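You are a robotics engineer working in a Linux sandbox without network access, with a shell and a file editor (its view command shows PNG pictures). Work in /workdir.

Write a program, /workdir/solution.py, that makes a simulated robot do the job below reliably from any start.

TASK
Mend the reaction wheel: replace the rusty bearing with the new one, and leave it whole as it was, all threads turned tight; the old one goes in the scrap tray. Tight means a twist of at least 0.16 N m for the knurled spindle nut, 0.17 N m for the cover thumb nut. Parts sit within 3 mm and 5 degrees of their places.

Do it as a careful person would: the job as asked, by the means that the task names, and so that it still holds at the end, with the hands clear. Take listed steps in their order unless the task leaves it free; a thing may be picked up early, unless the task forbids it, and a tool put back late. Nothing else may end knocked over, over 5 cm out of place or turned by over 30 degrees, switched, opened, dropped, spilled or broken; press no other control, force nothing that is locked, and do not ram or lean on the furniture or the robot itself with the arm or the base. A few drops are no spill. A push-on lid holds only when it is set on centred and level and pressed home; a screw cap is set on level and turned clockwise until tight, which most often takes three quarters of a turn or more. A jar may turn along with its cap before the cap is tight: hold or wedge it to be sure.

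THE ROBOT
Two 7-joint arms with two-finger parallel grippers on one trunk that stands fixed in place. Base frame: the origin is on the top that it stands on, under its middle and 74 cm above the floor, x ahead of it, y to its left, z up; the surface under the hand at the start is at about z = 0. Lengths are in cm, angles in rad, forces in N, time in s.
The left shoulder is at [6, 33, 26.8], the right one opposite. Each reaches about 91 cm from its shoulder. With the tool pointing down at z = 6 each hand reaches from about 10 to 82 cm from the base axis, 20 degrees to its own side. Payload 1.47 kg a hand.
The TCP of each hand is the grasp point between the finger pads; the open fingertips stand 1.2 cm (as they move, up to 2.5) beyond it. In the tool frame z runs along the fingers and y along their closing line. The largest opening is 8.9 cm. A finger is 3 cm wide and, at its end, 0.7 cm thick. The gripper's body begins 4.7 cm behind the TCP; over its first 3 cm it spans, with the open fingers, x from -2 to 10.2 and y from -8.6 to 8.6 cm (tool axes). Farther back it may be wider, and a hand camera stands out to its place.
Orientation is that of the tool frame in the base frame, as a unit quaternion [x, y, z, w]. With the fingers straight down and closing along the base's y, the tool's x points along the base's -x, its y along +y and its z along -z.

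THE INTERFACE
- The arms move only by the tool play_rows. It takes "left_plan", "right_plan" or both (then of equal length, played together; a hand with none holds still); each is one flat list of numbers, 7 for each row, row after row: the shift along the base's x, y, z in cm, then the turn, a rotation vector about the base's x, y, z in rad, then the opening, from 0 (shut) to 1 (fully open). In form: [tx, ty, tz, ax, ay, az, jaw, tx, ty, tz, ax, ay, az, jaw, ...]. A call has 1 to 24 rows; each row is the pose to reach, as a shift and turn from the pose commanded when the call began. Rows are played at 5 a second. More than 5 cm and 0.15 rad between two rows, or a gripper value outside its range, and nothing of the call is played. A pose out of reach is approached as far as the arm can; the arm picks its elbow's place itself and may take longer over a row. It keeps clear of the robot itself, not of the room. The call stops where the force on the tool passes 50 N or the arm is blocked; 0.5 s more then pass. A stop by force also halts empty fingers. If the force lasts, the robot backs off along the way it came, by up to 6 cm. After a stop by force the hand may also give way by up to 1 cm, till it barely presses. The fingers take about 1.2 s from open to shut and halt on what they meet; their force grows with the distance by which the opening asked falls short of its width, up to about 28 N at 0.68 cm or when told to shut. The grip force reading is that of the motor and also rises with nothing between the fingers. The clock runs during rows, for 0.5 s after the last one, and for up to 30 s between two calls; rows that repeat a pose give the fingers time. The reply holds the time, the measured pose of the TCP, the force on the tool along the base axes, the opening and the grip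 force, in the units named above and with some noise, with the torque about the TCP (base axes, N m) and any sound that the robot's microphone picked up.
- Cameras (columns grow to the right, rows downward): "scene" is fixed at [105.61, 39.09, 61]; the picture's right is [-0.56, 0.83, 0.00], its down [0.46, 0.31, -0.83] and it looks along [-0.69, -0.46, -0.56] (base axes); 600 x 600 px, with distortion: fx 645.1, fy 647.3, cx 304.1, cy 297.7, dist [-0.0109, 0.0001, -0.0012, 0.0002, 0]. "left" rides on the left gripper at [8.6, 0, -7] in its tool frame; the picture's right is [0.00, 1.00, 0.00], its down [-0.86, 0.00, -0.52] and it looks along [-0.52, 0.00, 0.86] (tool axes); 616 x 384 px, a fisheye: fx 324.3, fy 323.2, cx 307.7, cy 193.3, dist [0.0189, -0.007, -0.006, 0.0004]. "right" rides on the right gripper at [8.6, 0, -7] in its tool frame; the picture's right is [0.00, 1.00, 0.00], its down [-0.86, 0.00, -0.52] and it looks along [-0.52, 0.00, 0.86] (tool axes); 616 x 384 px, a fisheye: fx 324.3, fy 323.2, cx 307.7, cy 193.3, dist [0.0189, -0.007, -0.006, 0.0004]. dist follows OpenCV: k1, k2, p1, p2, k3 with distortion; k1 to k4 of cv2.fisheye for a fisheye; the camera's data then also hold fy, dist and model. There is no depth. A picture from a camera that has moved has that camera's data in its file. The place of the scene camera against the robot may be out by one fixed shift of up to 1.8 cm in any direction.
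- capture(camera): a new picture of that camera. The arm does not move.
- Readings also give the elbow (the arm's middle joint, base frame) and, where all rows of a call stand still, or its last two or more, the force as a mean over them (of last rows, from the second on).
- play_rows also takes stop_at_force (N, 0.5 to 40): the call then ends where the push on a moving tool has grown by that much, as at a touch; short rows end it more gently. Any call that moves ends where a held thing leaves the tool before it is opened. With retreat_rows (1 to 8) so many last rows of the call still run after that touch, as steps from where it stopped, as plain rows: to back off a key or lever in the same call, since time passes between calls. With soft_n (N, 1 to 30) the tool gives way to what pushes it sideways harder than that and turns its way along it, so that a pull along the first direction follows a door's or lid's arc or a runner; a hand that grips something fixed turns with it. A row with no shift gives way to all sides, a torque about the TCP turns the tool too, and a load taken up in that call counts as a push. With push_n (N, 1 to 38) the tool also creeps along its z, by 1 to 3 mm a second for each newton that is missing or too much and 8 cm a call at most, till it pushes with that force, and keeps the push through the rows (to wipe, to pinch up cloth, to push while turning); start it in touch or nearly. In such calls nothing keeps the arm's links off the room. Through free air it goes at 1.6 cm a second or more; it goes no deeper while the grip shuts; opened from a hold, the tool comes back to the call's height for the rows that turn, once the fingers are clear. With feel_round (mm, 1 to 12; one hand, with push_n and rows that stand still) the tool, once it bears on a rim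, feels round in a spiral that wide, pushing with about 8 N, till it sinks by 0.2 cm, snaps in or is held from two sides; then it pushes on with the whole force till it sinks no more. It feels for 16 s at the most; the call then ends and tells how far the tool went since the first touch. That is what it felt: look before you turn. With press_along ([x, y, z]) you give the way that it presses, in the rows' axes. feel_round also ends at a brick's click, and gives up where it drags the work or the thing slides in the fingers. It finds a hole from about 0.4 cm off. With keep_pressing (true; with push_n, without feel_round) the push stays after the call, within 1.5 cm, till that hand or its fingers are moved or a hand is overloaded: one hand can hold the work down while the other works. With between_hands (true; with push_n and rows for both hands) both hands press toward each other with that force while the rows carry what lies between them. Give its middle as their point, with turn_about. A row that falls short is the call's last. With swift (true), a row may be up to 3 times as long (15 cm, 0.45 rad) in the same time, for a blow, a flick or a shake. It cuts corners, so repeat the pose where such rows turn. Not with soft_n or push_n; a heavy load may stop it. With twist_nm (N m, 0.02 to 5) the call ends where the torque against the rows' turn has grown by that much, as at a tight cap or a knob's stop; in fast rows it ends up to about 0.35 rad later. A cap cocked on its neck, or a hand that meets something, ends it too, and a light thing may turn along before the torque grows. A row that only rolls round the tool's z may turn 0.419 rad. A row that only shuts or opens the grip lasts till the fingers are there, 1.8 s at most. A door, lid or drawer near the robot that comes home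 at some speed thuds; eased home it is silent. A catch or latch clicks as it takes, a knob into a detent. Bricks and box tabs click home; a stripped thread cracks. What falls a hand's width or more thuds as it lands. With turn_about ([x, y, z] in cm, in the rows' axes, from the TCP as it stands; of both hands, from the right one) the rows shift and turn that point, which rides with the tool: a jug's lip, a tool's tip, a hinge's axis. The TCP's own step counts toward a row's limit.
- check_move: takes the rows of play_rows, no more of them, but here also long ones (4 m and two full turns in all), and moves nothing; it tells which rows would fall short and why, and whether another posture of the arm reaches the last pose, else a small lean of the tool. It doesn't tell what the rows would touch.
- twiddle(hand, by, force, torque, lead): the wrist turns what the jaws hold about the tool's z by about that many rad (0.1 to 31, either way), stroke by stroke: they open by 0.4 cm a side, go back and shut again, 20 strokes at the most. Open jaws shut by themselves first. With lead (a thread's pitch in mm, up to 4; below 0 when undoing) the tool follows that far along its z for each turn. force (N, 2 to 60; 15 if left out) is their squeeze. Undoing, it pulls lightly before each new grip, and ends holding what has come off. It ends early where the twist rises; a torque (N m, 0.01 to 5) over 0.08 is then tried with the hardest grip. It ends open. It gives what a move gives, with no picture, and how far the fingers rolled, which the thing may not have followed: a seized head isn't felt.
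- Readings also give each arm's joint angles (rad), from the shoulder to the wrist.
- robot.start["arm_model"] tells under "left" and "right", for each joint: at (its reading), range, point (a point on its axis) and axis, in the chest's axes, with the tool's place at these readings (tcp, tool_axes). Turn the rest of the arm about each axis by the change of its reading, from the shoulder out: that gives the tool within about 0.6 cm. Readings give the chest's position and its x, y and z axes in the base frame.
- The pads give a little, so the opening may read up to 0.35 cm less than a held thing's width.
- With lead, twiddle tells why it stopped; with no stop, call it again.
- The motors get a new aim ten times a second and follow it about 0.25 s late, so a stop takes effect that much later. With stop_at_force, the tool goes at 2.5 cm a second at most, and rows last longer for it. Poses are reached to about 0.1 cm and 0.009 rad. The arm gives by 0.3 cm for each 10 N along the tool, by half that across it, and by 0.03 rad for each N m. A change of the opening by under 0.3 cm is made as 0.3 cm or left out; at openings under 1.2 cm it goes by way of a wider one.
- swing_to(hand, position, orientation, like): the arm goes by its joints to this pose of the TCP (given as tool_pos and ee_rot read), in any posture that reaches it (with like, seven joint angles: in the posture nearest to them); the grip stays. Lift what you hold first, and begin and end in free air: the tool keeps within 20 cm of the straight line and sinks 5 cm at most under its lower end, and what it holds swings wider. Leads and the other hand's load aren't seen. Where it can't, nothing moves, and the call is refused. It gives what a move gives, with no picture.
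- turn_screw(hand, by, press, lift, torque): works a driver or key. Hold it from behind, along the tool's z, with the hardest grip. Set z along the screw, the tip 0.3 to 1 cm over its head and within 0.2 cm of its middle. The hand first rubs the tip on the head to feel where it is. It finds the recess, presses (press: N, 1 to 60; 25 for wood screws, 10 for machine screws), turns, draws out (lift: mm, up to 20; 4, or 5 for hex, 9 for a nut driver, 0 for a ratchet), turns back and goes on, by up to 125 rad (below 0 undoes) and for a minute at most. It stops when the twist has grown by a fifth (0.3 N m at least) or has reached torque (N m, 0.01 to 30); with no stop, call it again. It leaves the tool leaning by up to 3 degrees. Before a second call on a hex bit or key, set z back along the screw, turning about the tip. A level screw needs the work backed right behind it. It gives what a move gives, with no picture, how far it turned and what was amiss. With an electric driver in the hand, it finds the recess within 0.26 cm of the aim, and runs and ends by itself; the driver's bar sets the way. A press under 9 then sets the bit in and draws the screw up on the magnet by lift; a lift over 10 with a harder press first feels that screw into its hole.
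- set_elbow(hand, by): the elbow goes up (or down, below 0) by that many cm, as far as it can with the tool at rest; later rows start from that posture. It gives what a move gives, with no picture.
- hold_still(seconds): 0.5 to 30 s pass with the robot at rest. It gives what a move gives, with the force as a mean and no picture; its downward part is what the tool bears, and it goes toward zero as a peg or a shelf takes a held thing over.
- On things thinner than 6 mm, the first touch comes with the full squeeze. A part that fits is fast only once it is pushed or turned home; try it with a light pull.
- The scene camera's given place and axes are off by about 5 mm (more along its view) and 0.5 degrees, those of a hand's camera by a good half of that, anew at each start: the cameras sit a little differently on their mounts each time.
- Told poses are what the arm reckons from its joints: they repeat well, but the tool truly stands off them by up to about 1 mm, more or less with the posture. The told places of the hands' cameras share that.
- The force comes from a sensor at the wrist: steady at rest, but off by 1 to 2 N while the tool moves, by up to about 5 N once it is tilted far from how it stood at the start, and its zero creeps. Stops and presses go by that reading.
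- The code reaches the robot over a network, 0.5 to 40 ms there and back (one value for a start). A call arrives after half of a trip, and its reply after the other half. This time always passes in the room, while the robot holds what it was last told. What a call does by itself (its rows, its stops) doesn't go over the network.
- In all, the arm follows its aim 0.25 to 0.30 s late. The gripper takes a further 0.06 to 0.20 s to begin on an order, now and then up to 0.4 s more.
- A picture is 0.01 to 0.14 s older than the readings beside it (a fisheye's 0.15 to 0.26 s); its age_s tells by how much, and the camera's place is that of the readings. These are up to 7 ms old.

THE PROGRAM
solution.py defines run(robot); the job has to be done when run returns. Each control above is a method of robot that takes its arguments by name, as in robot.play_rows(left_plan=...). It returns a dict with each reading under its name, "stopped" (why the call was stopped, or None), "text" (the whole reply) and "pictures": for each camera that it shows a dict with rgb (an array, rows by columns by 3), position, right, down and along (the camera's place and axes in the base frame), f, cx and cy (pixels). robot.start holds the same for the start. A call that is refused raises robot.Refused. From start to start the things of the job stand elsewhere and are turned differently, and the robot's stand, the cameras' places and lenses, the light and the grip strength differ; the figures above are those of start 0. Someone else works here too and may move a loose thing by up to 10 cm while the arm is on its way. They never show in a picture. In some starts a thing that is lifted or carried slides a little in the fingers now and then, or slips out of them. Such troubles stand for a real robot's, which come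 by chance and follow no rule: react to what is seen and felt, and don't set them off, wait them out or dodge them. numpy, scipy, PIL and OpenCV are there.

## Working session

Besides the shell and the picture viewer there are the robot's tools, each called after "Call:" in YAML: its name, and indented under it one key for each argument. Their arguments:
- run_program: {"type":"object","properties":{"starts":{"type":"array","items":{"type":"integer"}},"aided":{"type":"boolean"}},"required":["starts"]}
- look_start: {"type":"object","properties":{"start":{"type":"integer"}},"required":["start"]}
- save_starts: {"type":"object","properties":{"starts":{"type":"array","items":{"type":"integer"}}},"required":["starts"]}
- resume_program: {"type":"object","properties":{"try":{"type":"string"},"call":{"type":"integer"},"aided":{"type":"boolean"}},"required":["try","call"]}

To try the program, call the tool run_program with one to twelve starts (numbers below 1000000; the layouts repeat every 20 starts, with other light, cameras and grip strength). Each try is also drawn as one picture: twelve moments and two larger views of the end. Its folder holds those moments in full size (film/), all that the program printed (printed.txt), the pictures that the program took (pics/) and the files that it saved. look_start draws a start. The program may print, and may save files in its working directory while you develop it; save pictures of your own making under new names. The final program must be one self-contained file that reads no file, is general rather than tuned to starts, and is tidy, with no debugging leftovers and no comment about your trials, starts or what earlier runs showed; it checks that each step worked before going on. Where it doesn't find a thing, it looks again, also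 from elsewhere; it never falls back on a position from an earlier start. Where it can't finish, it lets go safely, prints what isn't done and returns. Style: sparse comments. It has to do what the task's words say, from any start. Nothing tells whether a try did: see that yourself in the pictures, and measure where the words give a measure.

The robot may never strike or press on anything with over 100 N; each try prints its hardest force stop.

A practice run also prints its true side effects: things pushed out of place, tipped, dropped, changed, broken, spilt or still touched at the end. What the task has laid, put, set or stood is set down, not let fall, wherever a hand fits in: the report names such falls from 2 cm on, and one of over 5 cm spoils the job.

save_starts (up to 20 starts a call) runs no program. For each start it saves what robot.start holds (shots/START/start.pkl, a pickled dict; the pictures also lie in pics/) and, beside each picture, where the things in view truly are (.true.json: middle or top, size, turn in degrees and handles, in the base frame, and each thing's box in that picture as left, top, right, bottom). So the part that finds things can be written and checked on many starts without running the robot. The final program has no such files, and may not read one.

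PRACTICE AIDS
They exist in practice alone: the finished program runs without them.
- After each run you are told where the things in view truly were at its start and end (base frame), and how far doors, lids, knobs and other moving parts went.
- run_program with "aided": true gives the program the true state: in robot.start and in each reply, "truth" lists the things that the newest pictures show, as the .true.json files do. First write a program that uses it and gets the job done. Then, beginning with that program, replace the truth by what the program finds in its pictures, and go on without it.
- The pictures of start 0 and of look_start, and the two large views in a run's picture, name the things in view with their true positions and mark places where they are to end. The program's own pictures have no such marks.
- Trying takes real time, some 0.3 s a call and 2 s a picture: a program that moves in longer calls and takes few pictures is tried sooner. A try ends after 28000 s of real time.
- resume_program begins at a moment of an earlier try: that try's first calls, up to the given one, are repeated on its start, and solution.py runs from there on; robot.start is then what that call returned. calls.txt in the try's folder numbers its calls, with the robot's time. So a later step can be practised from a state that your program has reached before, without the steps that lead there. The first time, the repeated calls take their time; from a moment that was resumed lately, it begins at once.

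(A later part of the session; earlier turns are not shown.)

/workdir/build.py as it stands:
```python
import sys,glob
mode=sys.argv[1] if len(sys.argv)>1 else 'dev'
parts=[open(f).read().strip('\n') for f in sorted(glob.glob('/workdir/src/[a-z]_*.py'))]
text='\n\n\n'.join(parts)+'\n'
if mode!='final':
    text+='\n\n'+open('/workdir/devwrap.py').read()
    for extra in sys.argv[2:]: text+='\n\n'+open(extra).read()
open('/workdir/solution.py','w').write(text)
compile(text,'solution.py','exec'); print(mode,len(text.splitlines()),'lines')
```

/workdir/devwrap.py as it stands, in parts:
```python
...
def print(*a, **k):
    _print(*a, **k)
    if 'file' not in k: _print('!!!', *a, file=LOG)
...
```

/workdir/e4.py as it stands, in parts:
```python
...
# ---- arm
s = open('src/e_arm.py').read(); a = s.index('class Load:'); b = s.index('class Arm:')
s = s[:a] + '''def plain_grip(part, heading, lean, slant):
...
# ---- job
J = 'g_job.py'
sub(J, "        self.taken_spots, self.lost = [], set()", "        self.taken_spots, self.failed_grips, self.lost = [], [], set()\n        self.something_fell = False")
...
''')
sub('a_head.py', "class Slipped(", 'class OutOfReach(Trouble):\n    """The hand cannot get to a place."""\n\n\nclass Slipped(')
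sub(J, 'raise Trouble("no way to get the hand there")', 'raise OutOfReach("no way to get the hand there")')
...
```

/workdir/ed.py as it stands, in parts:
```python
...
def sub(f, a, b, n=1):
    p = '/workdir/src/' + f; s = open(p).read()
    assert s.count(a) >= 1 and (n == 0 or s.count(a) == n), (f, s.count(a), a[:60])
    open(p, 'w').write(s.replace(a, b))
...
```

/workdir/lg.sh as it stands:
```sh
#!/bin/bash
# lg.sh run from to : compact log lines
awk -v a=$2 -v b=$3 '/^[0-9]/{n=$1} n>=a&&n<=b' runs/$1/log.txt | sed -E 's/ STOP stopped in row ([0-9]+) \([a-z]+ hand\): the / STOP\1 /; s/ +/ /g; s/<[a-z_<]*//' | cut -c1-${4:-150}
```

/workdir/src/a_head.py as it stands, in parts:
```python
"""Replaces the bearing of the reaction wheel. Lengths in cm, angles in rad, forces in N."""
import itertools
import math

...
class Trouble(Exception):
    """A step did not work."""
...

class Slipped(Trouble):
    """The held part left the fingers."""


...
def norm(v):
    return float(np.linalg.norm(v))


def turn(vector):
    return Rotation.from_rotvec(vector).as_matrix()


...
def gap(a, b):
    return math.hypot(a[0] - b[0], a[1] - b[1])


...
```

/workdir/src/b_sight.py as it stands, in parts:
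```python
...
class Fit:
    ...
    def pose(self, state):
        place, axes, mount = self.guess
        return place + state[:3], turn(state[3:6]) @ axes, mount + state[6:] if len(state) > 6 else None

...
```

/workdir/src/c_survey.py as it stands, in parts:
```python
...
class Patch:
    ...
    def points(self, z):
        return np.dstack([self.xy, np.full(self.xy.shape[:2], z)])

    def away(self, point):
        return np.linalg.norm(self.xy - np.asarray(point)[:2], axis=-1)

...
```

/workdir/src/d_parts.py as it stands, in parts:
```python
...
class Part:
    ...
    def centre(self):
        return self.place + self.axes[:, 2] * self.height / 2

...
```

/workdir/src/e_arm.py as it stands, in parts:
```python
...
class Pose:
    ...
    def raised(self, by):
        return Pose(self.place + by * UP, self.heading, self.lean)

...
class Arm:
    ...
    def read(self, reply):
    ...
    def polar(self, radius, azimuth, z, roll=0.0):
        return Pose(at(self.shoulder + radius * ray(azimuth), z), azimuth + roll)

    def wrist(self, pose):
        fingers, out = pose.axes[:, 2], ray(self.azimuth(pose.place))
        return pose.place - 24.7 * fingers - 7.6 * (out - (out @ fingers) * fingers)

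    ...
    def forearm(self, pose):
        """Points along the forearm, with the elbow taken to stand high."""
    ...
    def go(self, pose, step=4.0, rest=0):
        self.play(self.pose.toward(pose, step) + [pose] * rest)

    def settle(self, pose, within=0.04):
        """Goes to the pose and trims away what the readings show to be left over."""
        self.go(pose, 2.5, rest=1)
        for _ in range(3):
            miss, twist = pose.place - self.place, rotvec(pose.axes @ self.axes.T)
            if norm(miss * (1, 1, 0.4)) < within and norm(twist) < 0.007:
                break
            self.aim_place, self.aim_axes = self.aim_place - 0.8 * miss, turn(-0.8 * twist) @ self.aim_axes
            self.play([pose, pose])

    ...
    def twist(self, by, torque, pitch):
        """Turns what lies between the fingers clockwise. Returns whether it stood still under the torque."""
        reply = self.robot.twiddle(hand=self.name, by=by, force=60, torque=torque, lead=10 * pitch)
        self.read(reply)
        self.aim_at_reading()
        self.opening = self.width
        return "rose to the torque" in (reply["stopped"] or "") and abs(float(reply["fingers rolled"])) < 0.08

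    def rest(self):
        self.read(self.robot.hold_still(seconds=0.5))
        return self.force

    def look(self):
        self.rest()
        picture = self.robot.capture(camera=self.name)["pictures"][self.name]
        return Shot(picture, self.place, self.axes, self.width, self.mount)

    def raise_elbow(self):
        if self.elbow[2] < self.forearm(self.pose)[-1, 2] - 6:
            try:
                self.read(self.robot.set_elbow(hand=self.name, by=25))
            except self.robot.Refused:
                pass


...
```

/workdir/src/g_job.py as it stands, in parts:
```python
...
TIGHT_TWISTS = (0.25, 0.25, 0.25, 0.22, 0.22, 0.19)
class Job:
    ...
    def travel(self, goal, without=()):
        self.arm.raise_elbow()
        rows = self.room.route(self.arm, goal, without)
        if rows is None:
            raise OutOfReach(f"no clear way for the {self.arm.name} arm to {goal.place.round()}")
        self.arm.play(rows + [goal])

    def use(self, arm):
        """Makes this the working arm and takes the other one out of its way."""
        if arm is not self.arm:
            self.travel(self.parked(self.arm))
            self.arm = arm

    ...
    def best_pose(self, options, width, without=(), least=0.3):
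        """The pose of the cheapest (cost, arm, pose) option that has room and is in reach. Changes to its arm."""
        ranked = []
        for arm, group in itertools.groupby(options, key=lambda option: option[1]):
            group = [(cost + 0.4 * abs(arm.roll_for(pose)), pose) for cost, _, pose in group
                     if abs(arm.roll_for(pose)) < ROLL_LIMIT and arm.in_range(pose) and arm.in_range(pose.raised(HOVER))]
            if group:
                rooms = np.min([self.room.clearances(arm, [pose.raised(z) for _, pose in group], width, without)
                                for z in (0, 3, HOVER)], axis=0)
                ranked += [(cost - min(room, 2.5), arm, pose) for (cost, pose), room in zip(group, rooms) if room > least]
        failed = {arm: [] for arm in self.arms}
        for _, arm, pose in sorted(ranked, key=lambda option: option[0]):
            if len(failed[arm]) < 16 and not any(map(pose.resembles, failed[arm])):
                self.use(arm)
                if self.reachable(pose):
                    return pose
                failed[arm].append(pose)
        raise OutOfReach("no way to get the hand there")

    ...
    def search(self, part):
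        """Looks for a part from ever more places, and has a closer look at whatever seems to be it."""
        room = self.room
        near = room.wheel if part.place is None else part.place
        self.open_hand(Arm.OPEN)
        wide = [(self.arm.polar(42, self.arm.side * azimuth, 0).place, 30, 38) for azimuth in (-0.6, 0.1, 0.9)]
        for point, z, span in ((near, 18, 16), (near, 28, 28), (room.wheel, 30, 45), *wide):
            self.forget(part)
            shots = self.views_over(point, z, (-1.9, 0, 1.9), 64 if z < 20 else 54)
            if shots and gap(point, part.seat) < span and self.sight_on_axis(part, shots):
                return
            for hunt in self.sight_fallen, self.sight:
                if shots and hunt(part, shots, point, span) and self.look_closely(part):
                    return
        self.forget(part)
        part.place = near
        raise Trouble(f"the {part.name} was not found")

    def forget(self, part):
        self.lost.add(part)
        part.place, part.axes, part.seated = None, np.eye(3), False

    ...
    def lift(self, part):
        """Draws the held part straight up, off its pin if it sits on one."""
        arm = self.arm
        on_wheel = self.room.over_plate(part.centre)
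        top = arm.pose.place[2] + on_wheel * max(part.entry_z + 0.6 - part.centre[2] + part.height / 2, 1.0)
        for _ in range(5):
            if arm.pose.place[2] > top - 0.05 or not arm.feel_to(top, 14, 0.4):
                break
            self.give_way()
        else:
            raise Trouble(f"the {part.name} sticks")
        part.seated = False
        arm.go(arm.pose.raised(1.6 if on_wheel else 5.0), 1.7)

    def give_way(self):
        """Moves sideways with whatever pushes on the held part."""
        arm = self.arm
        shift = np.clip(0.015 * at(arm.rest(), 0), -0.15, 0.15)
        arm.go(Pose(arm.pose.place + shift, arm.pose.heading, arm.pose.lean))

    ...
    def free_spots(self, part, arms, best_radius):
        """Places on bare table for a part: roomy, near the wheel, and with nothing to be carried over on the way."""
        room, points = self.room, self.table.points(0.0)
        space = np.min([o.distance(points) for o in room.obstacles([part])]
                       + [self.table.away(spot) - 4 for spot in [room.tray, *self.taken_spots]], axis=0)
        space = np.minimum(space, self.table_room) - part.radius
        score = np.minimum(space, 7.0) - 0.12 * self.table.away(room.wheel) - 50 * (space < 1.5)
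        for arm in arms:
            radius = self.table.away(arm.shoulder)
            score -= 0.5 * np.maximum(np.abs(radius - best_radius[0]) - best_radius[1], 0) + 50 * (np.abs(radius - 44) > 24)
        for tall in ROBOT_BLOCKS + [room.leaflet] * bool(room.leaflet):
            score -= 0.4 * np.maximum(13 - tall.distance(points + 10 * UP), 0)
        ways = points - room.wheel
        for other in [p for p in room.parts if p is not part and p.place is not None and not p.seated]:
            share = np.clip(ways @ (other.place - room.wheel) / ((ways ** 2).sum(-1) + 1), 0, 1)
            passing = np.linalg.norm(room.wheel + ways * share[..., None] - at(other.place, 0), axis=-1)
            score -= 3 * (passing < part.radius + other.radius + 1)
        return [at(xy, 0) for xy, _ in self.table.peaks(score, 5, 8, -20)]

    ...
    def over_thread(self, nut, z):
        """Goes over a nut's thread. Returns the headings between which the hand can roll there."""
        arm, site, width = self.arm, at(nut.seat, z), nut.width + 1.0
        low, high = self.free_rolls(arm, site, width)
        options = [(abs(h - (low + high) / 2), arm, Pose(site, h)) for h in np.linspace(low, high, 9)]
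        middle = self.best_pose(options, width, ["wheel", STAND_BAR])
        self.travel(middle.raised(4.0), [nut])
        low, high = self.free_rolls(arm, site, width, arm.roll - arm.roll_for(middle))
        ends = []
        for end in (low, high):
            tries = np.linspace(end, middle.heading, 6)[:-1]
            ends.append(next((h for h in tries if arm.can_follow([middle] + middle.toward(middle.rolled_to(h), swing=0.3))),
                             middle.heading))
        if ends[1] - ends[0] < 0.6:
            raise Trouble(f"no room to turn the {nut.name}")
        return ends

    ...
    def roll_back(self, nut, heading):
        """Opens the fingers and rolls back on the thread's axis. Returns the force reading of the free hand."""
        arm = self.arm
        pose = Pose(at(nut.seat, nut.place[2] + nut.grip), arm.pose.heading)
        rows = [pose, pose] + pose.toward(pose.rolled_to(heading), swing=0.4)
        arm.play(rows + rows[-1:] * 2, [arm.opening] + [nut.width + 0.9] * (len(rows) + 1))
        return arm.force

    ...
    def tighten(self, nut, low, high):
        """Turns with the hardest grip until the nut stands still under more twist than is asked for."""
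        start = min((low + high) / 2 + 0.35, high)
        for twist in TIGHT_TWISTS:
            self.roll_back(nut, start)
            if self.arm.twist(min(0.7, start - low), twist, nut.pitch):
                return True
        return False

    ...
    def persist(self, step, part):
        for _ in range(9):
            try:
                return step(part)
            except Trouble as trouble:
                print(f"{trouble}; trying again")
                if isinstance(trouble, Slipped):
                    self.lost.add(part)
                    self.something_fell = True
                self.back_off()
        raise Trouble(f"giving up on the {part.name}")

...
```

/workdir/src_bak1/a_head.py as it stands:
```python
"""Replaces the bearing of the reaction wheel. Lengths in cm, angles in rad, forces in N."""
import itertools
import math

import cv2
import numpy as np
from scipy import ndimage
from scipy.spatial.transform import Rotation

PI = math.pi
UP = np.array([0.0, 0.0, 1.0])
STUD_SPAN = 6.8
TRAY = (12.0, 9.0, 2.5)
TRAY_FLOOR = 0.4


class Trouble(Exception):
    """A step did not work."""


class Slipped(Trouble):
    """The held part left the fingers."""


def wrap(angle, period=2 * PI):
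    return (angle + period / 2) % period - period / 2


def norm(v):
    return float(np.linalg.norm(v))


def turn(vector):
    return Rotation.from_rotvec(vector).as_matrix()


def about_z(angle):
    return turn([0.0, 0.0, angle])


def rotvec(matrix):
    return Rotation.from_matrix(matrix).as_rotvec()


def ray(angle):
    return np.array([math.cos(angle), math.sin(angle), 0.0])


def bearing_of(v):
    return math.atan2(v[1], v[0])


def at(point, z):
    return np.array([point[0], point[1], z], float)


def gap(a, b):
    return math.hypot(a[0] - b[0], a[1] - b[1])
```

```bash
cd /workdir && grep twid runs/026_start7/log.txt | sed -E 's/<[a-z_<]* twid by=/ by=/; s/force=60 //; s/lead=[0-9.]* //; s/ l0.* w[0-9.]* / /' | cut -c1-260; grep twid runs/026_start17/log.txt | sed -E 's/<[a-z_<]* twid by=/ by=/; s/force=60 //; s/lead=[0-9.]* //; s/ l0.* w[0-9.]* / /' | cut -c1-260
```

```text
449 779 r twist by=0.7 torqu=0.25 [8.83 -10.45 8.93] h0.56 j0.77 e52 STOP the twist at the wrist rose to the torque asked for  {'fingers rolled': '0.017', 'strokes': '2'}
640 1038 r twist by=0.7 torqu=0.25 [8.73 -3.73 8.43] h-1.14 j1.90 e47 STOP the twist at the wrist rose to the torque asked for  {'fingers rolled': '0.419', 'strokes': '2'}
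642 1054 r twist by=0.7 torqu=0.25 [8.72 -3.72 8.46] h-0.63 j1.46 e50 STOP the twist at the wrist rose to the torque asked for  {'fingers rolled': '0.0', 'strokes': '2'}
764 1230 r twist by=0.7 torqu=0.25 [8.70 -17.31 8.53] h0.66 j1.49 e25 STOP the twist at the wrist rose to the torque asked for  {'fingers rolled': '0.436', 'strokes': '2'}
766 1244 r twist by=0.7 torqu=0.25 [8.69 -17.22 8.48] h1.66 j0.50 e24 STOP the twist at the wrist rose to the torque asked for  {'fingers rolled': '0.0', 'strokes': '2'}
781 1274 r twist by=0.7 torqu=0.25 [8.77 -3.73 8.42] h-0.74 j1.92 e55 STOP the twist at the wrist rose to the torque asked for  {'fingers rolled': '0.279', 'strokes': '2'}
783 1290 r twist by=0.7 torqu=0.25 [8.72 -3.73 8.43] h-0.66 j1.85 e55 STOP the twist at the wrist rose to the torque asked for  {'fingers rolled': '0.227', 'strokes': '2'}
785 1306 r twist by=0.7 torqu=0.25 [8.73 -3.72 8.43] h-0.66 j1.84 e55 STOP the twist at the wrist rose to the torque asked for  {'fingers rolled': '0.227', 'strokes': '2'}
787 1322 r twist by=0.7 torqu=0.22 [8.74 -3.72 8.41] h-0.65 j1.82 e55 STOP the twist at the wrist rose to the torque asked for  {'fingers rolled': '0.192', 'strokes': '2'}
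789 1337 r twist by=0.7 torqu=0.22 [8.80 -3.80 8.42] h-0.67 j1.83 e55 STOP the twist at the wrist rose to the torque asked for  {'fingers rolled': '0.122', 'strokes': '2'}
791 1352 r twist by=0.7 torqu=0.19 [8.73 -3.72 8.43] h-0.64 j1.81 e55 STOP the twist at the wrist rose to the torque asked for  {'fingers rolled': '0.227', 'strokes': '2'}
796 1373 r twist by=0.7 torqu=0.25 [8.74 -3.75 8.58] h-0.75 j1.90 e55 STOP the twist at the wrist rose to the torque asked for  {'fingers rolled': '0.244', 'strokes': '2'}
798 1389 r twist by=0.7 torqu=0.25 [8.76 -3.76 8.49] h-0.77 j1.91 e55 STOP the twist at the wrist rose to the torque asked for  {'fingers rolled': '0.297', 'strokes': '2'}
800 1404 r twist by=0.7 torqu=0.25 [8.75 -3.74 8.42] h-0.79 j1.93 e54 STOP the twist at the wrist rose to the torque asked for  {'fingers rolled': '0.349', 'strokes': '2'}
802 1421 r twist by=0.7 torqu=0.22 [8.83 -3.81 8.43] h-0.79 j1.91 e54 STOP the twist at the wrist rose to the torque asked for  {'fingers rolled': '0.279', 'strokes': '2'}
804 1437 r twist by=0.7 torqu=0.22 [8.72 -3.71 8.40] h-0.76 j1.89 e54 STOP the twist at the wrist rose to the torque asked for  {'fingers rolled': '0.279', 'strokes': '2'}
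806 1452 r twist by=0.7 torqu=0.19 [8.80 -3.74 8.42] h-0.40 j1.56 e55 STOP the twist at the wrist rose to the torque asked for  {'fingers rolled': '0.017', 'strokes': '2'}
387 668 l twist by=0.7 torqu=0.25 [29.61 20.61 8.95] h-0.46 j-0.06 e55 STOP the twist at the wrist rose to the torque asked for  {'fingers rolled': '0.122', 'strokes': '2'}
389 683 l twist by=0.7 torqu=0.25 [29.62 20.63 8.91] h-0.11 j0.26 e55 STOP the twist at the wrist rose to the torque asked for  {'fingers rolled': '0.0', 'strokes': '2'}
468 836 l twist by=0.7 torqu=0.25 [34.34 25.43 8.52] h-0.23 j-0.00 e56 STOP the twist at the wrist rose to the torque asked for  {'fingers rolled': '0.227', 'strokes': '2'}
470 852 l twist by=0.7 torqu=0.25 [34.43 25.38 8.47] h-0.36 j-0.12 e56 STOP the twist at the wrist rose to the torque asked for  {'fingers rolled': '0.419', 'strokes': '2'}
472 867 l twist by=0.7 torqu=0.25 [34.35 25.44 8.48] h0.07 j0.28 e56 STOP the twist at the wrist rose to the torque asked for  {'fingers rolled': '0.0', 'strokes': '2'}
527 988 l twist by=0.7 torqu=0.25 [24.83 15.77 8.45] h-0.69 j-0.12 e54 STOP the twist at the wrist rose to the torque asked for  {'fingers rolled': '0.367', 'strokes': '2'}
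529 1004 l twist by=0.7 torqu=0.25 [24.84 15.83 8.55] h-0.27 j0.25 e54 STOP the twist at the wrist rose to the torque asked for  {'fingers rolled': '0.017', 'strokes': '2'}
543 1029 l twist by=0.7 torqu=0.25 [34.40 25.44 8.43] h0.07 j0.26 e56 STOP the twist at the wrist rose to the torque asked for  {'fingers rolled': '0.0', 'strokes': '2'}
```

```bash
cd /workdir && grep 'seat ok thumb' runs/026_start7/log.txt; grep -A3 "twiddle" runs/026_start7/texts.txt | cut -c1-900 | head; ./lg.sh 026_start7 779 797 150; cat x_tw.py
```

```text
   seat ok thumb nut err [0.09 0.05 0.00] yaw 98.0 tilt 0
   seat ok thumb nut err [0.08 0.05 0.00] yaw -161.0 tilt 0
   seat ok thumb nut err [0.09 0.05 0.00] yaw 92.0 tilt 0
== 449 ('twiddle', ('by', 'force', 'lead', 'torque'), 'the twist at the wrist ro')
time_s: 779.2
left_tool_pos: [28.9, 52.3, 38.02]
left_ee_rot: [0.939, 0.343, -0.001, 0.001]
779 1259 r feel_to 7 stop_=7 [8.78 -3.68 8.60] h-0.48 l0.003 F[-0.6 0.0 -0.7] T[0.00 -0.09 0.00] w3.52 j1.69 e55 
780 1261 r roll_back 5 [8.79 -3.68 8.58] h-0.40 l0.004 F[-0.5 0.1 -0.6] T[-0.01 -0.08 0.01] w3.20 j1.62 e55 
781 1274 r twist twid by=0.7 force=60 torqu=0.25 lead=1.0 [8.77 -3.73 8.42] h-0.74 l0.002 F[-0.4 -0.1 -0.6] T[0.00 -0.03 -0.01] w3.64 j1.92 e55 STOP t
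782 1276 r roll_back 5 [8.73 -3.62 8.55] h-0.40 l0.002 F[-0.3 0.1 -0.6] T[0.00 -0.07 0.00] w3.24 j1.61 e55 
783 1290 r twist twid by=0.7 force=60 torqu=0.25 lead=1.0 [8.72 -3.73 8.43] h-0.66 l0.002 F[-0.2 -0.0 -0.6] T[0.00 -0.04 0.00] w3.60 j1.85 e55 STOP th
784 1292 r roll_back 5 [8.78 -3.64 8.55] h-0.39 l0.002 F[-0.4 0.0 -0.7] T[0.03 -0.05 -0.01] w3.20 j1.60 e55 
785 1306 r twist twid by=0.7 force=60 torqu=0.25 lead=1.0 [8.73 -3.72 8.43] h-0.66 l0.000 F[-0.5 -0.1 -0.6] T[0.01 -0.10 -0.01] w3.60 j1.84 e55 STOP t
786 1307 r roll_back 5 [8.78 -3.61 8.54] h-0.40 l0.000 F[-0.5 0.0 -0.8] T[0.02 -0.09 -0.01] w3.20 j1.60 e55 
787 1322 r twist twid by=0.7 force=60 torqu=0.22 lead=1.0 [8.74 -3.72 8.41] h-0.65 l0.000 F[-0.5 -0.3 -0.8] T[0.04 -0.05 -0.01] w3.60 j1.82 e55 STOP t
788 1323 r roll_back 5 [8.80 -3.67 8.52] h-0.40 l0.000 F[-0.5 -0.2 -0.9] T[0.06 -0.10 0.00] w3.20 j1.60 e55 
789 1337 r twist twid by=0.7 force=60 torqu=0.22 lead=1.0 [8.80 -3.80 8.42] h-0.67 l0.002 F[-0.5 -0.2 -0.3] T[0.03 -0.09 0.00] w3.60 j1.83 e55 STOP th
790 1338 r roll_back 5 [8.75 -3.65 8.50] h-0.40 l0.000 F[-0.7 -0.1 -0.7] T[0.01 -0.06 -0.01] w3.20 j1.59 e55 
791 1352 r twist twid by=0.7 force=60 torqu=0.19 lead=1.0 [8.73 -3.72 8.43] h-0.64 l0.002 F[-0.8 0.0 -0.6] T[-0.01 -0.15 0.00] w3.60 j1.81 e55 STOP th
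792 1354 r roll_back 6 [8.77 -3.63 8.53] h-0.20 l0.002 F[-0.7 -0.2 -0.7] T[0.06 -0.08 -0.01] w3.20 j1.40 e55 
793 1356 r screw_on 2 [8.76 -3.72 8.53] h-0.19 l0.004 F[-1.1 -1.9 0.2] T[0.15 -0.23 0.04] w2.37 j1.40 e55 
794 1356 r screw_on 3 twist=0.1 [8.78 -3.72 8.49] h-0.21 l0.004 F[-0.3 -1.0 -0.7] T[0.08 -0.09 -0.21] w2.31 j1.41 e55 STOP2 torque grew by the amount 
795 1358 r roll_back 5 [8.76 -3.66 8.60] h-0.39 l0.004 F[-0.8 -0.1 -0.9] T[0.02 -0.11 -0.01] w3.24 j1.58 e55 
796 1373 r twist twid by=0.7 force=60 torqu=0.25 lead=1.0 [8.74 -3.75 8.58] h-0.75 l0.004 F[-0.5 -0.0 -0.8] T[0.00 -0.10 -0.01] w3.64 j1.90 e55 STOP t
797 1374 r roll_back 5 [8.82 -3.64 8.51] h-0.40 l0.004 F[-0.6 0.1 -0.9] T[-0.02 -0.07 -0.01] w3.24 j1.58 e55 
def real_run(robot):
    job = Job(robot); arm = job.arm
    try:
        st = load_state('/workdir/runs/019_start0/state_448.pkl'); _print('state ok', st.room.wheel)
    except Exception as e: _print('state fail', repr(e)[:200])
    arm.opening = 0
    nut = job.thumb_nuts[0]; nut.seat = np.array([62.38, 3.82, 5.6]); nut.place = nut.seat
    def yaw(tag):
        arm.look(); log('   yaw', tag, versus(nut, nut.seat)); _print(tag, versus(nut, nut.seat)[-18:])
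    job.roll_back(nut, arm.pose.heading - 0.6); yaw('seated')
    for tq in (0.12, 0.16, 0.2, 0.2, 0.25, 0.25, 0.3, 0.3, 0.35, 0.4, 0.5):
        o = robot.twiddle(hand='left', by=1.0, force=60, torque=tq, lead=1.0)
        arm.read(o); arm.aim_at_reading(); arm.opening = arm.width
        log([l for l in o['text'].split('\n') if not l.startswith(('left_', 'right_', 'chest', 'time'))])
        yaw('tw %.2f' % tq)
```

```bash
cd /workdir && cat ed.py && cat > e5.py <<'E'
from ed import *
sub('e_arm.py','''    def settle(self, pose, within=0.04):
        """Goes to the pose and trims away what the readings show to be left over."""
        self.go(pose, 2.5, rest=1)
        for _ in range(3):''','''    def settle(self, pose, within=0.055):
        """Goes to the pose and trims away what the readings show to be left over."""
        self.go(pose, 2.5, rest=1)
        for _ in range(5):''')
sub('e_arm.py','''self.aim_place - 0.8 * miss, turn(-0.8 * twist)''','''self.aim_place - 0.7 * miss, turn(-0.7 * twist)''')
sub('e_arm.py','''    def raise_elbow(self):
        if self.elbow[2] < self.forearm(self.pose)[-1, 2] - 6:
            try:
                self.read(self.robot.set_elbow(hand=self.name, by=25))
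            except self.robot.Refused:
                pass
''','''    def tend_elbow(self, goal):
        """Keeps the elbow high, except for a goal so near the shoulder that it is reached only with the elbow out."""
        by = 25 * (self.elbow[2] < self.forearm(self.pose)[-1, 2] - 6)
        if norm(self.wrist(goal) - self.shoulder) < 13.2:
            by = self.shoulder[2] - 3 - self.elbow[2] if gap(self.place, goal.place) < 3 else by
        if abs(by) > 2:
            with contextlib.suppress(self.robot.Refused):
                self.read(self.robot.set_elbow(hand=self.name, by=by))
''')
sub('a_head.py','import itertools\n','import contextlib\nimport itertools\n')
sub('e_arm.py','''    def rest(self):
        self.read''','''    def pause(self):
        self.read''')
sub('e_arm.py','''        self.rest()
''','''        self.pause()
''')
s=open('src/g_job.py').read().replace('arm.rest()','arm.pause()'); open('src/g_job.py','w').write(s)
sub('g_job.py','''        self.arm.raise_elbow()
''','''        self.arm.tend_elbow(goal)
''')
sub('g_job.py','''        self.travel(middle.raised(4.0), [nut])
''','''        self.travel(middle.raised(4.0), [nut])
        arm.tend_elbow(middle)
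''')
sub('g_job.py','''            if len(failed[arm]) < 16 and not any(map(pose.resembles, failed[arm])):
''','''            nearby = [other for other in failed[arm] if gap(other.place, pose.place) < 4]
            if len(failed[arm]) < 30 and len(nearby) < 8 and not any(map(pose.resembles, nearby)):
''')
sub('g_job.py','''        score = np.minimum(space, 7.0) - 0.12 * self.table.away(room.wheel) - 50 * (space < 1.5)
        for arm in arms:
            radius = self.table.away(arm.shoulder)
''','''        score = np.minimum(space, 5.5) - 0.15 * self.table.away(room.wheel) - 50 * (space < 1.5)
        for arm in arms:
            radius = self.table.away(arm.shoulder)
            score -= 30 * np.maximum(0.3 - (points[..., 0] - arm.shoulder[0]) / (radius + 1), 0)
''')
sub('g_job.py','''        start = min((low + high) / 2 + 0.35, high)
        for twist in TIGHT_TWISTS:
            self.roll_back(nut, start)
''','''        for i, twist in enumerate(TIGHT_TWISTS):
            start = min((low + high) / 2 + 0.35, high) - 0.17 * (i % 3)
            self.roll_back(nut, start)
''')
sub('g_job.py','''        top = arm.pose.place[2] + on_wheel * max(part.entry_z + 0.6 - part.centre[2] + part.height / 2, 1.0)
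''','''        top = arm.pose.place[2] + on_wheel * max(part.entry_z + 0.6 - part.centre[2] + part.height / 2, 0.0)
''')
sub('g_job.py','''        arm.go(arm.pose.raised(1.6 if on_wheel else 5.0), 1.7)''','''        arm.go(arm.pose.raised(1.2 if on_wheel else 3.4), 1.7)''')
sub('g_job.py','''        wide = [(self.arm.polar(42, self.arm.side * azimuth, 0).place, 30, 38) for azimuth in (-0.6, 0.1, 0.9)]
        for point, z, span in ((near, 18, 16), (near, 28, 28), (room.wheel, 30, 45), *wide):
            self.forget(part)
''','''        stations = [(self.arm, *station) for station in ((near, 18, 16), (near, 28, 28), (room.wheel, 30, 45))]
        stations += [(arm, arm.polar(42, arm.side * azimuth, 0).place, 30, 38)
                     for arm in sorted(self.arms, key=lambda a: a is not self.arm) for azimuth in (-0.6, 0.1, 0.9)]
        for arm, point, z, span in stations:
            self.forget(part)
            self.use(arm)
''')
sub('g_job.py','''        raise Trouble(f"the {part.name} was not found")''','''        raise NotFound(f"the {part.name} was not found")''')
sub('a_head.py','''class Slipped(Trouble):''','''class NotFound(Trouble):
    """A part is nowhere to be seen."""


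class Slipped(Trouble):''')
sub('g_job.py','''        for _ in range(9):
            try:
                return step(part)
            except Trouble as trouble:
                print(f"{trouble}; trying again")
''','''        patience = 10
        while patience > 0:
            try:
                return step(part)
            except Trouble as trouble:
                print(trouble)
                patience -= 4 if isinstance(trouble, NotFound) else 1
''')
E
python3 e5.py && python3 build.py dev && grep -B3 -A14 -m1 '!!!' runs/026_start17/log.txt | cut -c1-200
```

```text
import re
def sub(f, a, b, n=1):
    p = '/workdir/src/' + f; s = open(p).read()
    assert s.count(a) >= 1 and (n == 0 or s.count(a) == n), (f, s.count(a), a[:60])
    open(p, 'w').write(s.replace(a, b))
def redef(f, name, text, cls=None):
    """replace a def (method or function) by name"""
    p = '/workdir/src/' + f; s = open(p).read()
    start = s.index('class ' + cls) if cls else 0
    m = re.compile(r'^( *)(?:@\w+\n *)?def %s\(' % name, re.M).search(s, start); assert m, name
    ind = m.group(1)
    e = re.compile(r'\n\n+(?= {0,%d}\S)' % len(ind)).search(s, m.end())
    end = e.start() if e else len(s.rstrip('\n'))
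    text = text.strip('\n')
    s = s[:m.start()] + text + s[end:] if text else s[:m.start()] + (s[e.end():] if e else '')
    open(p, 'w').write(s)
dev 2034 lines
259 450 l feel_to<come_down<pick_up<hold 7 stop_=7 [38.59 14.22 2.61] h-0.22 l0.000 F[-0.2 0.6 0.2] T[-0.09 -0.05 0.01] w5.36 j0.34 e55   
260 452 l close_on<pick_up<hold_well<put 2  [38.55 14.23 2.57] h-0.22 l0.000 F[-0.2 0.5 0.2] T[-0.06 -0.03 0.01] w0.00 j0.34 e55   
261 453 l set_opening<open_hand<check_gr 1  [38.55 14.23 2.57] h-0.23 l0.000 F[-0.2 0.5 0.2] T[-0.09 -0.03 0.01] w4.39 j0.34 e55   
!!! the fingers missed the new bearing; trying again
262 458 l feel_to<back_off 21 stop_=14 [38.56 14.19 13.07] h-0.22 l0.002 F[-0.4 0.5 0.1] T[-0.07 -0.06 0.01] w4.39 j0.26 e56   
263 459 l set_opening<open_hand<search<p 1  [38.55 14.21 12.98] h-0.22 l0.002 F[-0.3 0.6 0.5] T[-0.10 -0.04 0.01] w8.88 j0.26 e56   
265 462 l travel<views_over<search<put_o 10  [38.56 14.20 17.99] h1.37 l0.003 F[-0.0 0.3 0.5] T[-0.07 0.00 0.01] w8.88 j1.80 e56   
266 463 l views_over<search<put_on hold  [38.56 14.20 17.98] h1.37 l0.003 F[-0.1 0.5 0.6] T[-0.07 0.00 0.01] w8.88 j1.79 e56   
269 465 l travel<views_over<search<put_o 8  [38.55 14.16 17.98] h-0.53 l0.002 F[-0.3 0.6 0.5] T[-0.06 -0.04 0.01] w8.88 j-0.04 e56   
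270 466 l views_over<search<put_on hold  [38.55 14.16 17.98] h-0.52 l0.004 F[-0.2 0.6 0.5] T[-0.10 -0.05 0.00] w8.88 j-0.04 e56   
273 468 l travel<views_over<search<put_o 8  [38.53 14.16 17.98] h-2.43 l0.004 F[-0.3 0.6 0.6] T[-0.08 -0.04 0.02] w8.88 j-1.89 e56   
274 469 l views_over<search<put_on hold  [38.53 14.16 17.98] h-2.43 l0.004 F[-0.3 0.5 0.4] T[-0.09 -0.07 0.02] w8.88 j-1.89 e56   
   sight new bearing shot 31 span 0.4 NONE err [-5.80 11.40 3.00] yaw -41.0 tilt 0 BAD
   fallen new bearing shot 31 n 3 span 16 at [35.47 9.15 0.70] tilt 0 sup 0.56 err [0.07 -0.05 0.00] yaw -41.0 tilt 0
277 475 l travel<views_over<look_closely 7  [35.46 9.09 9.75] h-2.38 l0.004 F[0.5 0.5 0.0] T[-0.07 -0.04 0.01] w8.88 j-1.70 e56   
278 476 l views_over<look_closely<search hold  [35.47 9.09 9.76] h-2.38 l0.004 F[-0.2 0.6 0.6] T[-0.07 -0.01 0.01] w8.88 j-1.70 e56   
281 478 l travel<views_over<look_closely 8  [35.50 9.11 9.74] h-0.68 l0.008 F[-0.1 0.5 0.4] T[-0.08 -0.05 0.00] w8.88 j-0.03 e56   
282 479 l views_over<look_closely<search hold  [35.50 9.10 9.74] h-0.68 l0.008 F[-0.3 0.5 0.6] T[-0.07 -0.03 0.00] w8.88 j-0.03 e56   
```

Call:
run_program:
  starts: [113,107,108,100,101,102,103,104,105,106,109,112]
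  aided: true

```text
start 113: the program ran to its end; ended at 1092 s after 593 calls; force stops 0; side effects: none; picture: runs/027_start113/film.png
truly, at the start (base frame, cm): new bearing middle [29.6, 21.5, 0.7], turned -69.0 degrees; domed wheel cover middle [22.5, 13.6, 6.9], turned -135.0 degrees; cover thumb nut middle [27.3, 18.4, 6.6], turned -135.0 degrees; cover thumb nut middle [17.7, 8.8, 6.6], turned -135.0 degrees; scrap top [9.7, -17.4, 0.4], turned -150.0 degrees; leaflet middle [44.7, -3.1, 13.3], turned -146.0 degrees; wiring chart middle [63.0, -27.0, 13.3], turned 45.0 degrees
truly, at the end (base frame, cm): domed wheel cover middle [22.5, 13.6, 6.9], turned -135.0 degrees; cover thumb nut middle [27.3, 18.4, 6.6], turned -24.0 degrees; cover thumb nut middle [17.7, 8.8, 6.6], turned -4.0 degrees; rusty bearing middle [9.3, -16.9, 1.1], turned -93.0 degrees; scrap top [9.7, -17.4, 0.4], turned -150.0 degrees
the fingers met something at the new bearing
The wheel is mended and the rusty bearing lies in the tray.

start 107: the program ran to its end; ended at 87 s after 80 calls; force stops 0; side effects: none; picture: runs/027_start107/film.png
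truly, at the start (base frame, cm): new bearing middle [20.0, -13.2, 0.7], turned -2.0 degrees; domed wheel cover middle [8.7, -10.5, 6.9], turned 90.0 degrees; cover thumb nut middle [8.7, -17.3, 6.6], turned 90.0 degrees; cover thumb nut middle [8.7, -3.7, 6.6], turned 90.0 degrees; scrap top [11.4, 12.7, 0.4], turned -145.0 degrees
truly, at the end (base frame, cm): new bearing middle [20.0, -13.2, 0.7], turned -2.0 degrees; domed wheel cover middle [8.7, -10.5, 6.9], turned 90.0 degrees; cover thumb nut middle [8.7, -17.3, 6.7], turned -20.0 degrees; cover thumb nut middle [8.7, -3.7, 6.6], turned 90.0 degrees; scrap top [11.4, 12.7, 0.4], turned -145.0 degrees; leaflet middle [-19.1, -4.0, 13.3], turned 83.0 degrees; scrap tray middle [11.4, 12.7, 1.3], turned -145.0 degrees
the right arm did not get through: out of reach
Stopped: the right arm did not get through: out of reach. Not done: take off the thumb nut; take off the thumb nut; take off the cover; take off the spindle nut; take off the flywheel; lay the rusty bearing in the tray; fit the new bearing; fit the flywheel; fit the spindle nut; fit the cover; fit the thumb nut; fit the thumb nut; check that the first thumb nut is still tight.
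the right arm did not get through: out of reach
no clear way for the right arm to [ 29. -52.  38.]

start 108: the program ran to its end; ended at 1077 s after 562 calls; force stops 0; side effects: none; picture: runs/027_start108/film.png
truly, at the start (base frame, cm): new bearing middle [72.3, 11.2, 0.7], turned -71.0 degrees; domed wheel cover middle [55.5, 3.7, 6.9], turned -180.0 degrees; cover thumb nut middle [62.3, 3.7, 6.6], turned -180.0 degrees; cover thumb nut middle [48.7, 3.7, 6.6], turned -180.0 degrees; scrap top [33.2, 4.7, 0.4], turned 161.0 degrees; scrap tray middle [33.2, 4.7, 1.3], turned 161.0 degrees; leaflet middle [65.6, -19.1, 13.3], turned -164.0 degrees
truly, at the end (base frame, cm): domed wheel cover middle [55.4, 3.7, 6.9], turned 180.0 degrees; cover thumb nut middle [62.3, 3.7, 6.6], turned -75.0 degrees; cover thumb nut middle [48.7, 3.7, 6.6], turned -73.0 degrees; rusty bearing middle [33.1, 4.7, 1.1], turned 113.0 degrees; scrap top [33.2, 4.7, 0.4], turned 161.0 degrees; wiring chart middle [55.5, -53.6, 13.3], turned 0.0 degrees
the fingers missed the flywheel
The wheel is mended and the rusty bearing lies in the tray.

start 100: the program ran to its end; ended at 1010 s after 531 calls; force stops 0; side effects: none; picture: runs/027_start100/film.png
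truly, at the start (base frame, cm): new bearing middle [66.8, 2.5, 0.7], turned -43.0 degrees; domed wheel cover middle [55.5, 3.7, 6.9], turned -180.0 degrees; cover thumb nut middle [62.3, 3.7, 6.6], turned -180.0 degrees; cover thumb nut middle [48.7, 3.7, 6.6], turned -180.0 degrees; scrap top [29.2, -13.7, 0.4], turned -144.0 degrees; leaflet middle [65.1, -21.0, 13.3], turned -167.0 degrees; scrap tray middle [29.2, -13.7, 1.3], turned -144.0 degrees; wiring chart middle [55.5, -53.6, 13.3], turned 0.0 degrees
truly, at the end (base frame, cm): domed wheel cover middle [55.5, 3.7, 6.9], turned -180.0 degrees; cover thumb nut middle [62.3, 3.7, 6.6], turned -79.0 degrees; cover thumb nut middle [48.7, 3.7, 6.6], turned -70.0 degrees; rusty bearing middle [29.1, -13.6, 1.1], turned 147.0 degrees; scrap top [29.2, -13.7, 0.4], turned -144.0 degrees; wiring chart middle [55.5, -53.6, 13.3], turned 0.0 degrees
the fingers missed the flywheel
The wheel is mended and the rusty bearing lies in the tray.

start 101: the program ran to its end; ended at 1169 s after 621 calls; force stops 0; side effects: none; picture: runs/027_start101/film.png
truly, at the start (base frame, cm): new bearing middle [54.2, 34.7, 0.7], turned 31.0 degrees; domed wheel cover middle [29.6, 20.6, 6.9], turned -135.0 degrees; cover thumb nut middle [34.4, 25.5, 6.6], turned -135.0 degrees; cover thumb nut middle [24.7, 15.8, 6.6], turned -135.0 degrees; scrap top [14.6, -3.8, 0.4], turned -162.0 degrees; leaflet middle [52.5, 10.0, 13.3], turned -127.0 degrees
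truly, at the end (base frame, cm): domed wheel cover middle [29.6, 20.6, 6.9], turned -135.0 degrees; cover thumb nut middle [34.4, 25.5, 6.6], turned -25.0 degrees; cover thumb nut middle [24.7, 15.8, 6.6], turned -61.0 degrees; rusty bearing middle [14.4, -3.8, 1.1], turned -167.0 degrees; scrap top [14.6, -3.8, 0.4], turned -162.0 degrees
the cover slipped out of the fingers
the flywheel slipped out of the fingers
the new bearing slipped out of the fingers
The wheel is mended and the rusty bearing lies in the tray.

start 102: the program ran to its end; ended at 1020 s after 513 calls; force stops 0; side effects: none; picture: runs/027_start102/film.png
truly, at the start (base frame, cm): new bearing middle [25.8, 5.3, 0.7], turned 6.0 degrees; domed wheel cover middle [44.5, -3.7, 6.9], turned 0.0 degrees; cover thumb nut middle [37.7, -3.7, 6.6], turned 0.0 degrees; cover thumb nut middle [51.3, -3.7, 6.6], turned 0.0 degrees; scrap top [76.0, -8.7, 0.4], turned 1.0 degrees; leaflet middle [56.4, 26.5, 13.3], turned -4.0 degrees
truly, at the end (base frame, cm): new bearing middle [44.5, -3.7, 3.7], turned -20.0 degrees; domed wheel cover middle [44.6, -3.7, 6.9], turned 0.0 degrees; cover thumb nut middle [37.7, -3.7, 6.6], turned 93.0 degrees; cover thumb nut middle [51.3, -3.7, 6.6], turned 106.0 degrees; rusty bearing middle [76.1, -8.8, 1.1], turned -37.0 degrees; scrap top [76.0, -8.7, 0.4], turned 1.0 degrees; wiring chart middle [44.5, 53.6, 13.3], turned 180.0 degrees
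The wheel is mended and the rusty bearing lies in the tray.

start 103: the program ran to its end; ended at 1031 s after 546 calls; force stops 0; side effects: none; picture: runs/027_start103/film.png
truly, at the start (base frame, cm): new bearing middle [21.1, 26.2, 0.7], turned -132.0 degrees; domed wheel cover middle [21.3, 10.5, 6.9], turned -90.0 degrees; cover thumb nut middle [21.3, 17.3, 6.6], turned -90.0 degrees; cover thumb nut middle [21.3, 3.7, 6.6], turned -90.0 degrees; scrap top [18.8, -22.1, 0.4], turned -84.0 degrees; leaflet middle [51.4, 1.7, 13.3], turned -92.0 degrees; wiring chart middle [78.6, 10.5, 13.3], turned 90.0 degrees
truly, at the end (base frame, cm): new bearing middle [21.3, 10.5, 3.7], turned -123.0 degrees; brass flywheel middle [21.3, 10.5, 4.7], turned -91.0 degrees; domed wheel cover middle [21.2, 10.5, 6.9], turned -90.0 degrees; knurled spindle nut middle [21.3, 10.5, 7.0], turned 42.0 degrees; cover thumb nut middle [21.3, 17.3, 6.6], turned 17.0 degrees; cover thumb nut middle [21.3, 3.7, 6.6], turned 9.0 degrees; rusty bearing middle [18.9, -22.2, 1.1], turned -158.0 degrees; scrap top [18.8, -22.1, 0.4], turned -84.0 degrees
The wheel is mended and the rusty bearing lies in the tray.

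start 104: the program ran to its end; ended at 1020 s after 500 calls; force stops 0; side effects: none; picture: runs/027_start104/film.png
truly, at the start (base frame, cm): new bearing middle [35.6, 26.0, 0.7], turned -25.0 degrees; domed wheel cover middle [29.6, 13.6, 6.9], turned -135.0 degrees; cover thumb nut middle [34.4, 18.4, 6.6], turned -135.0 degrees; cover thumb nut middle [24.7, 8.8, 6.6], turned -135.0 degrees; scrap top [17.0, -7.5, 0.4], turned -158.0 degrees; leaflet middle [51.5, 1.9, 13.3], turned -137.0 degrees; wiring chart middle [70.1, -27.0, 13.3], turned 45.0 degrees; scrap tray middle [17.0, -7.5, 1.3], turned -158.0 degrees
truly, at the end (base frame, cm): domed wheel cover middle [29.6, 13.6, 6.9], turned -135.0 degrees; cover thumb nut middle [34.4, 18.4, 6.6], turned -30.0 degrees; cover thumb nut middle [24.7, 8.8, 6.6], turned -37.0 degrees; rusty bearing middle [16.8, -7.5, 1.1], turned -170.0 degrees; scrap top [17.0, -7.5, 0.4], turned -158.0 degrees
The wheel is mended and the rusty bearing lies in the tray.

start 105: the program ran to its end; ended at 985 s after 509 calls; force stops 0; side effects: none; picture: runs/027_start105/film.png
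truly, at the start (base frame, cm): new bearing middle [36.8, 18.9, 0.7], turned -25.0 degrees; domed wheel cover middle [26.3, 15.5, 6.9], turned -90.0 degrees; cover thumb nut middle [26.3, 22.3, 6.6], turned -90.0 degrees; cover thumb nut middle [26.3, 8.7, 6.6], turned -90.0 degrees; scrap top [23.4, -18.5, 0.4], turned -62.0 degrees; leaflet middle [54.5, 20.7, 13.3], turned -94.0 degrees; scrap tray middle [23.4, -18.5, 1.3], turned -62.0 degrees
truly, at the end (base frame, cm): domed wheel cover middle [26.3, 15.4, 6.9], turned -90.0 degrees; cover thumb nut middle [26.3, 22.3, 6.6], turned 5.0 degrees; cover thumb nut middle [26.3, 8.7, 6.6], turned 24.0 degrees; rusty bearing middle [23.3, -18.6, 1.1], turned 171.0 degrees; scrap top [23.4, -18.5, 0.4], turned -62.0 degrees
The wheel is mended and the rusty bearing lies in the tray.

start 106: the program ran to its end; ended at 757 s after 525 calls; force stops 0; side effects: none; picture: runs/027_start106/film.png
truly, at the start (base frame, cm): new bearing middle [47.2, 33.7, 0.7], turned 105.0 degrees; domed wheel cover middle [33.1, 17.1, 6.9], turned -135.0 degrees; cover thumb nut middle [37.9, 21.9, 6.6], turned -135.0 degrees; cover thumb nut middle [28.3, 12.3, 6.6], turned -135.0 degrees; scrap top [20.6, -3.9, 0.4], turned -75.0 degrees; leaflet middle [45.9, -7.7, 13.3], turned -133.0 degrees; scrap tray middle [20.6, -3.9, 1.3], turned -75.0 degrees; wiring chart middle [73.6, -23.4, 13.3], turned 45.0 degrees
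truly, at the end (base frame, cm): 
the flywheel slipped out of the fingers
the fingers missed the flywheel
the fingers missed the flywheel
the fingers missed the flywheel
the fingers missed the flywheel
the fingers missed the flywheel
the fingers missed the flywheel
the fingers met something at the flywheel
the fingers missed the flywheel
the fingers missed the flywheel
Stopped: giving up on the flywheel. Not done: take off the flywheel; lay the rusty bearing in the tray; fit the new bearing; fit the flywheel; fit the spindle nut; fit the cover; fit the thumb nut; fit the thumb nut; check that the first thumb nut is still tight.

start 109: the program ran to its end; ended at 963 s after 526 calls; force stops 0; side effects: none; picture: runs/027_start109/film.png
truly, at the start (base frame, cm): new bearing middle [70.9, -1.9, 0.7], turned -11.0 degrees; domed wheel cover middle [55.5, 3.7, 6.9], turned -180.0 degrees; cover thumb nut middle [62.3, 3.7, 6.6], turned -180.0 degrees; cover thumb nut middle [48.7, 3.7, 6.6], turned -180.0 degrees; scrap top [29.5, -1.0, 0.4], turned -160.0 degrees; leaflet middle [60.1, -19.8, 13.3], turned 177.0 degrees; scrap tray middle [29.5, -1.0, 1.3], turned -160.0 degrees
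truly, at the end (base frame, cm): domed wheel cover middle [55.5, 3.7, 6.9], turned -180.0 degrees; cover thumb nut middle [62.3, 3.7, 6.6], turned -66.0 degrees; cover thumb nut middle [48.7, 3.7, 6.6], turned -71.0 degrees; rusty bearing middle [29.5, -1.1, 1.1], turned 161.0 degrees; scrap top [29.5, -1.0, 0.4], turned -160.0 degrees; wiring chart middle [55.5, -53.6, 13.3], turned 0.0 degrees
The wheel is mended and the rusty bearing lies in the tray.

start 112: the program ran to its end; ended at 972 s after 498 calls; force stops 0; side effects: none; picture: runs/027_start112/film.png
truly, at the start (base frame, cm): new bearing middle [61.8, 9.1, 0.7], turned 6.0 degrees; domed wheel cover middle [45.5, 3.7, 6.9], turned -180.0 degrees; cover thumb nut middle [52.3, 3.7, 6.6], turned -180.0 degrees; cover thumb nut middle [38.7, 3.7, 6.6], turned -180.0 degrees; scrap top [18.4, -8.5, 0.4], turned -159.0 degrees; leaflet middle [55.3, -16.4, 13.3], turned 178.0 degrees; scrap tray middle [18.4, -8.5, 1.3], turned -159.0 degrees
truly, at the end (base frame, cm): domed wheel cover middle [45.6, 3.8, 6.9], turned -180.0 degrees; cover thumb nut middle [52.3, 3.7, 6.6], turned -69.0 degrees; cover thumb nut middle [38.7, 3.7, 6.6], turned -80.0 degrees; rusty bearing middle [18.4, -8.5, 1.1], turned 144.0 degrees; scrap top [18.4, -8.5, 0.4], turned -159.0 degrees; wiring chart middle [45.5, -53.6, 13.3], turned 0.0 degrees
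The wheel is mended and the rusty bearing lies in the tray.
```

```bash
cd /workdir; ./lg.sh 027_start107 54 80 210
```

```text
54 58 r pause hold [8.69 -10.46 16.03] h-2.63 l0.003 F[0.3 -0.1 -0.0] T[0.02 0.04 0.00] w8.89 j-1.98 e48 
 calibrated right [0.146 -0.310 0.024 -0.003 0.002 0.001] wheel [8.71 -10.37 0.00] -89.6 err [0.01 0.13 -0.05] yaw 90.0 tilt 0
 survey tray [11.51 12.83 0. ] new [ 20.01 -13.17 0. ] leaflet (array([-9.27, -5.1 , 0. ]), np.float64(-3.2786127694637233)) merits [np.float64(3.21), np.float64(5.49)]
=== STEP put_aside thumb nut call 55 real 114 cpu 11
56 64 r set_opening 1 [8.69 -10.46 16.02] h-2.63 l0.003 F[0.3 -0.1 -0.0] T[0.01 0.03 0.00] w3.61 j-1.98 e48 
59 69 r travel 22 [8.79 -17.21 12.59] h1.40 l0.004 F[0.0 0.3 -0.4] T[0.00 0.02 0.00] w3.61 j-0.19 e39 
60 70 r tend_elbow set_ by=-16.01 [8.75 -17.18 12.56] h1.40 l0.002 F[0.4 0.0 0.0] T[0.01 0.06 0.00] w3.61 j0.84 e24 
63 72 r unscrew 6 [8.77 -17.17 12.54] h-0.26 l0.002 F[-0.4 -0.3 -0.3] T[0.02 -0.03 -0.01] w3.61 j2.25 e33 
64 73 r settle 2 [8.76 -17.16 11.38] h-0.26 l0.002 F[0.2 0.1 0.0] T[-0.01 0.03 -0.01] w3.61 j2.23 e33 
65 75 r feel_to 7 stop_=7 [8.71 -17.16 8.55] h-0.26 l0.004 F[0.2 0.0 -0.3] T[0.00 0.04 0.00] w3.61 j2.40 e26 
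66 76 r pause hold [8.70 -17.17 8.54] h-0.26 l0.002 F[0.2 -0.0 0.0] T[-0.01 0.05 0.00] w3.61 j2.40 e26 
67 81 r held_down 16 [8.79 -17.20 8.57] h-2.17 l0.003 F[2.8 -2.9 -0.3] T[-0.14 -0.10 0.03] w2.32 j-1.94 e23 
68 82 r feel_to 4 stop_=5 [8.79 -17.20 8.57] h-2.17 l0.004 F[3.3 -2.5 -1.4] T[0.21 0.18 -0.01] w2.32 j-1.93 e23 REACH 
!!! the right arm did not get through: out of reach
69 84 r set_opening 1 [8.80 -17.20 8.57] h-2.17 l0.004 F[0.0 -0.2 0.0] T[0.02 0.00 -0.01] w3.31 j-1.94 e23 
70 85 r feel_to 9 stop_=14 [8.79 -17.20 8.57] h-2.17 l0.004 F[0.0 -0.2 -0.1] T[0.03 0.01 0.00] w3.31 j-1.94 e23 REACH 
!!! Stopped: the right arm did not get through: out of reach. Not done: take off the thumb nut; take off the thumb nut; take off the cover; take off the spindle nut; take off the flywheel; lay the rusty bearing
71 85 r feel_to 9 stop_=14 [8.79 -17.20 8.57] h-2.17 l0.004 F[0.1 -0.2 -0.1] T[0.03 0.02 0.00] w3.31 j-1.94 e23 REACH 
!!! the right arm did not get through: out of reach
72 86 r tend_elbow><wit set_ by=25 [8.79 -17.22 8.56] h-2.17 l0.002 F[0.1 0.0 -0.1] T[0.01 0.01 -0.01] w3.31 j-1.95 e24 REACH 
73 check can_follow right hand would fall short: row 1, 2, 3, 4, 5, 6, 7, 8, 9, 10, 11, 12, 13, 14, 15, 16 (row 1: the arm would meet the robot's body; short by 11.1 cm and 0.0 rad; another posture of the arm r
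74 check can_follow right hand would fall short: row 1, 2, 3, 4, 5, 6 (row 1: the arm would meet the robot's body; short by 3.7 cm and 0.0 rad; another posture of the arm reaches the last pose)
75 check can_follow right hand would fall short: row 1, 2, 3, 4, 5, 6, 7, 8, 9, 10, 11, 12, 13, 14, 15, 16, 17 (row 1: the arm would meet the robot's body; short by 3.7 cm and 0.0 rad; another posture of the ar
76 check can_follow right hand would fall short: row 1, 2, 3, 4, 5, 6, 7, 8, 9, 10, 11, 12, 13, 14, 15, 16, 17 (row 1: the arm would meet the robot's body; short by 8.0 cm and 0.0 rad; another posture of the ar
77 check can_follow right hand would fall short: row 1, 2, 3, 4, 5, 6 (row 1: the arm would meet the robot's body; short by 12.0 cm and 0.0 rad; another posture of the arm reaches the last pose)
78 check can_follow right hand would fall short: row 1, 2, 3, 4, 5, 6, 7, 8, 9, 10, 11, 12, 13, 14, 15, 16, 17 (row 1: the arm would meet the robot's body; short by 12.0 cm and 0.0 rad; another posture of the a
79 check can_follow right hand would fall short: row 1, 2 (row 1: the arm would meet the robot's body; short by 2.5 cm and 0.0 rad; another posture of the arm reaches the last pose)
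80 check can_follow right hand would fall short: row 1, 2, 3, 4, 5, 6, 7 (row 1: the arm would meet the robot's body; short by 7.4 cm and 0.0 rad; another posture of the arm reaches the last pose)
!!! no clear way for the right arm to [ 29. -52. 38.]
END calls 80 real 151 cpu 12
```

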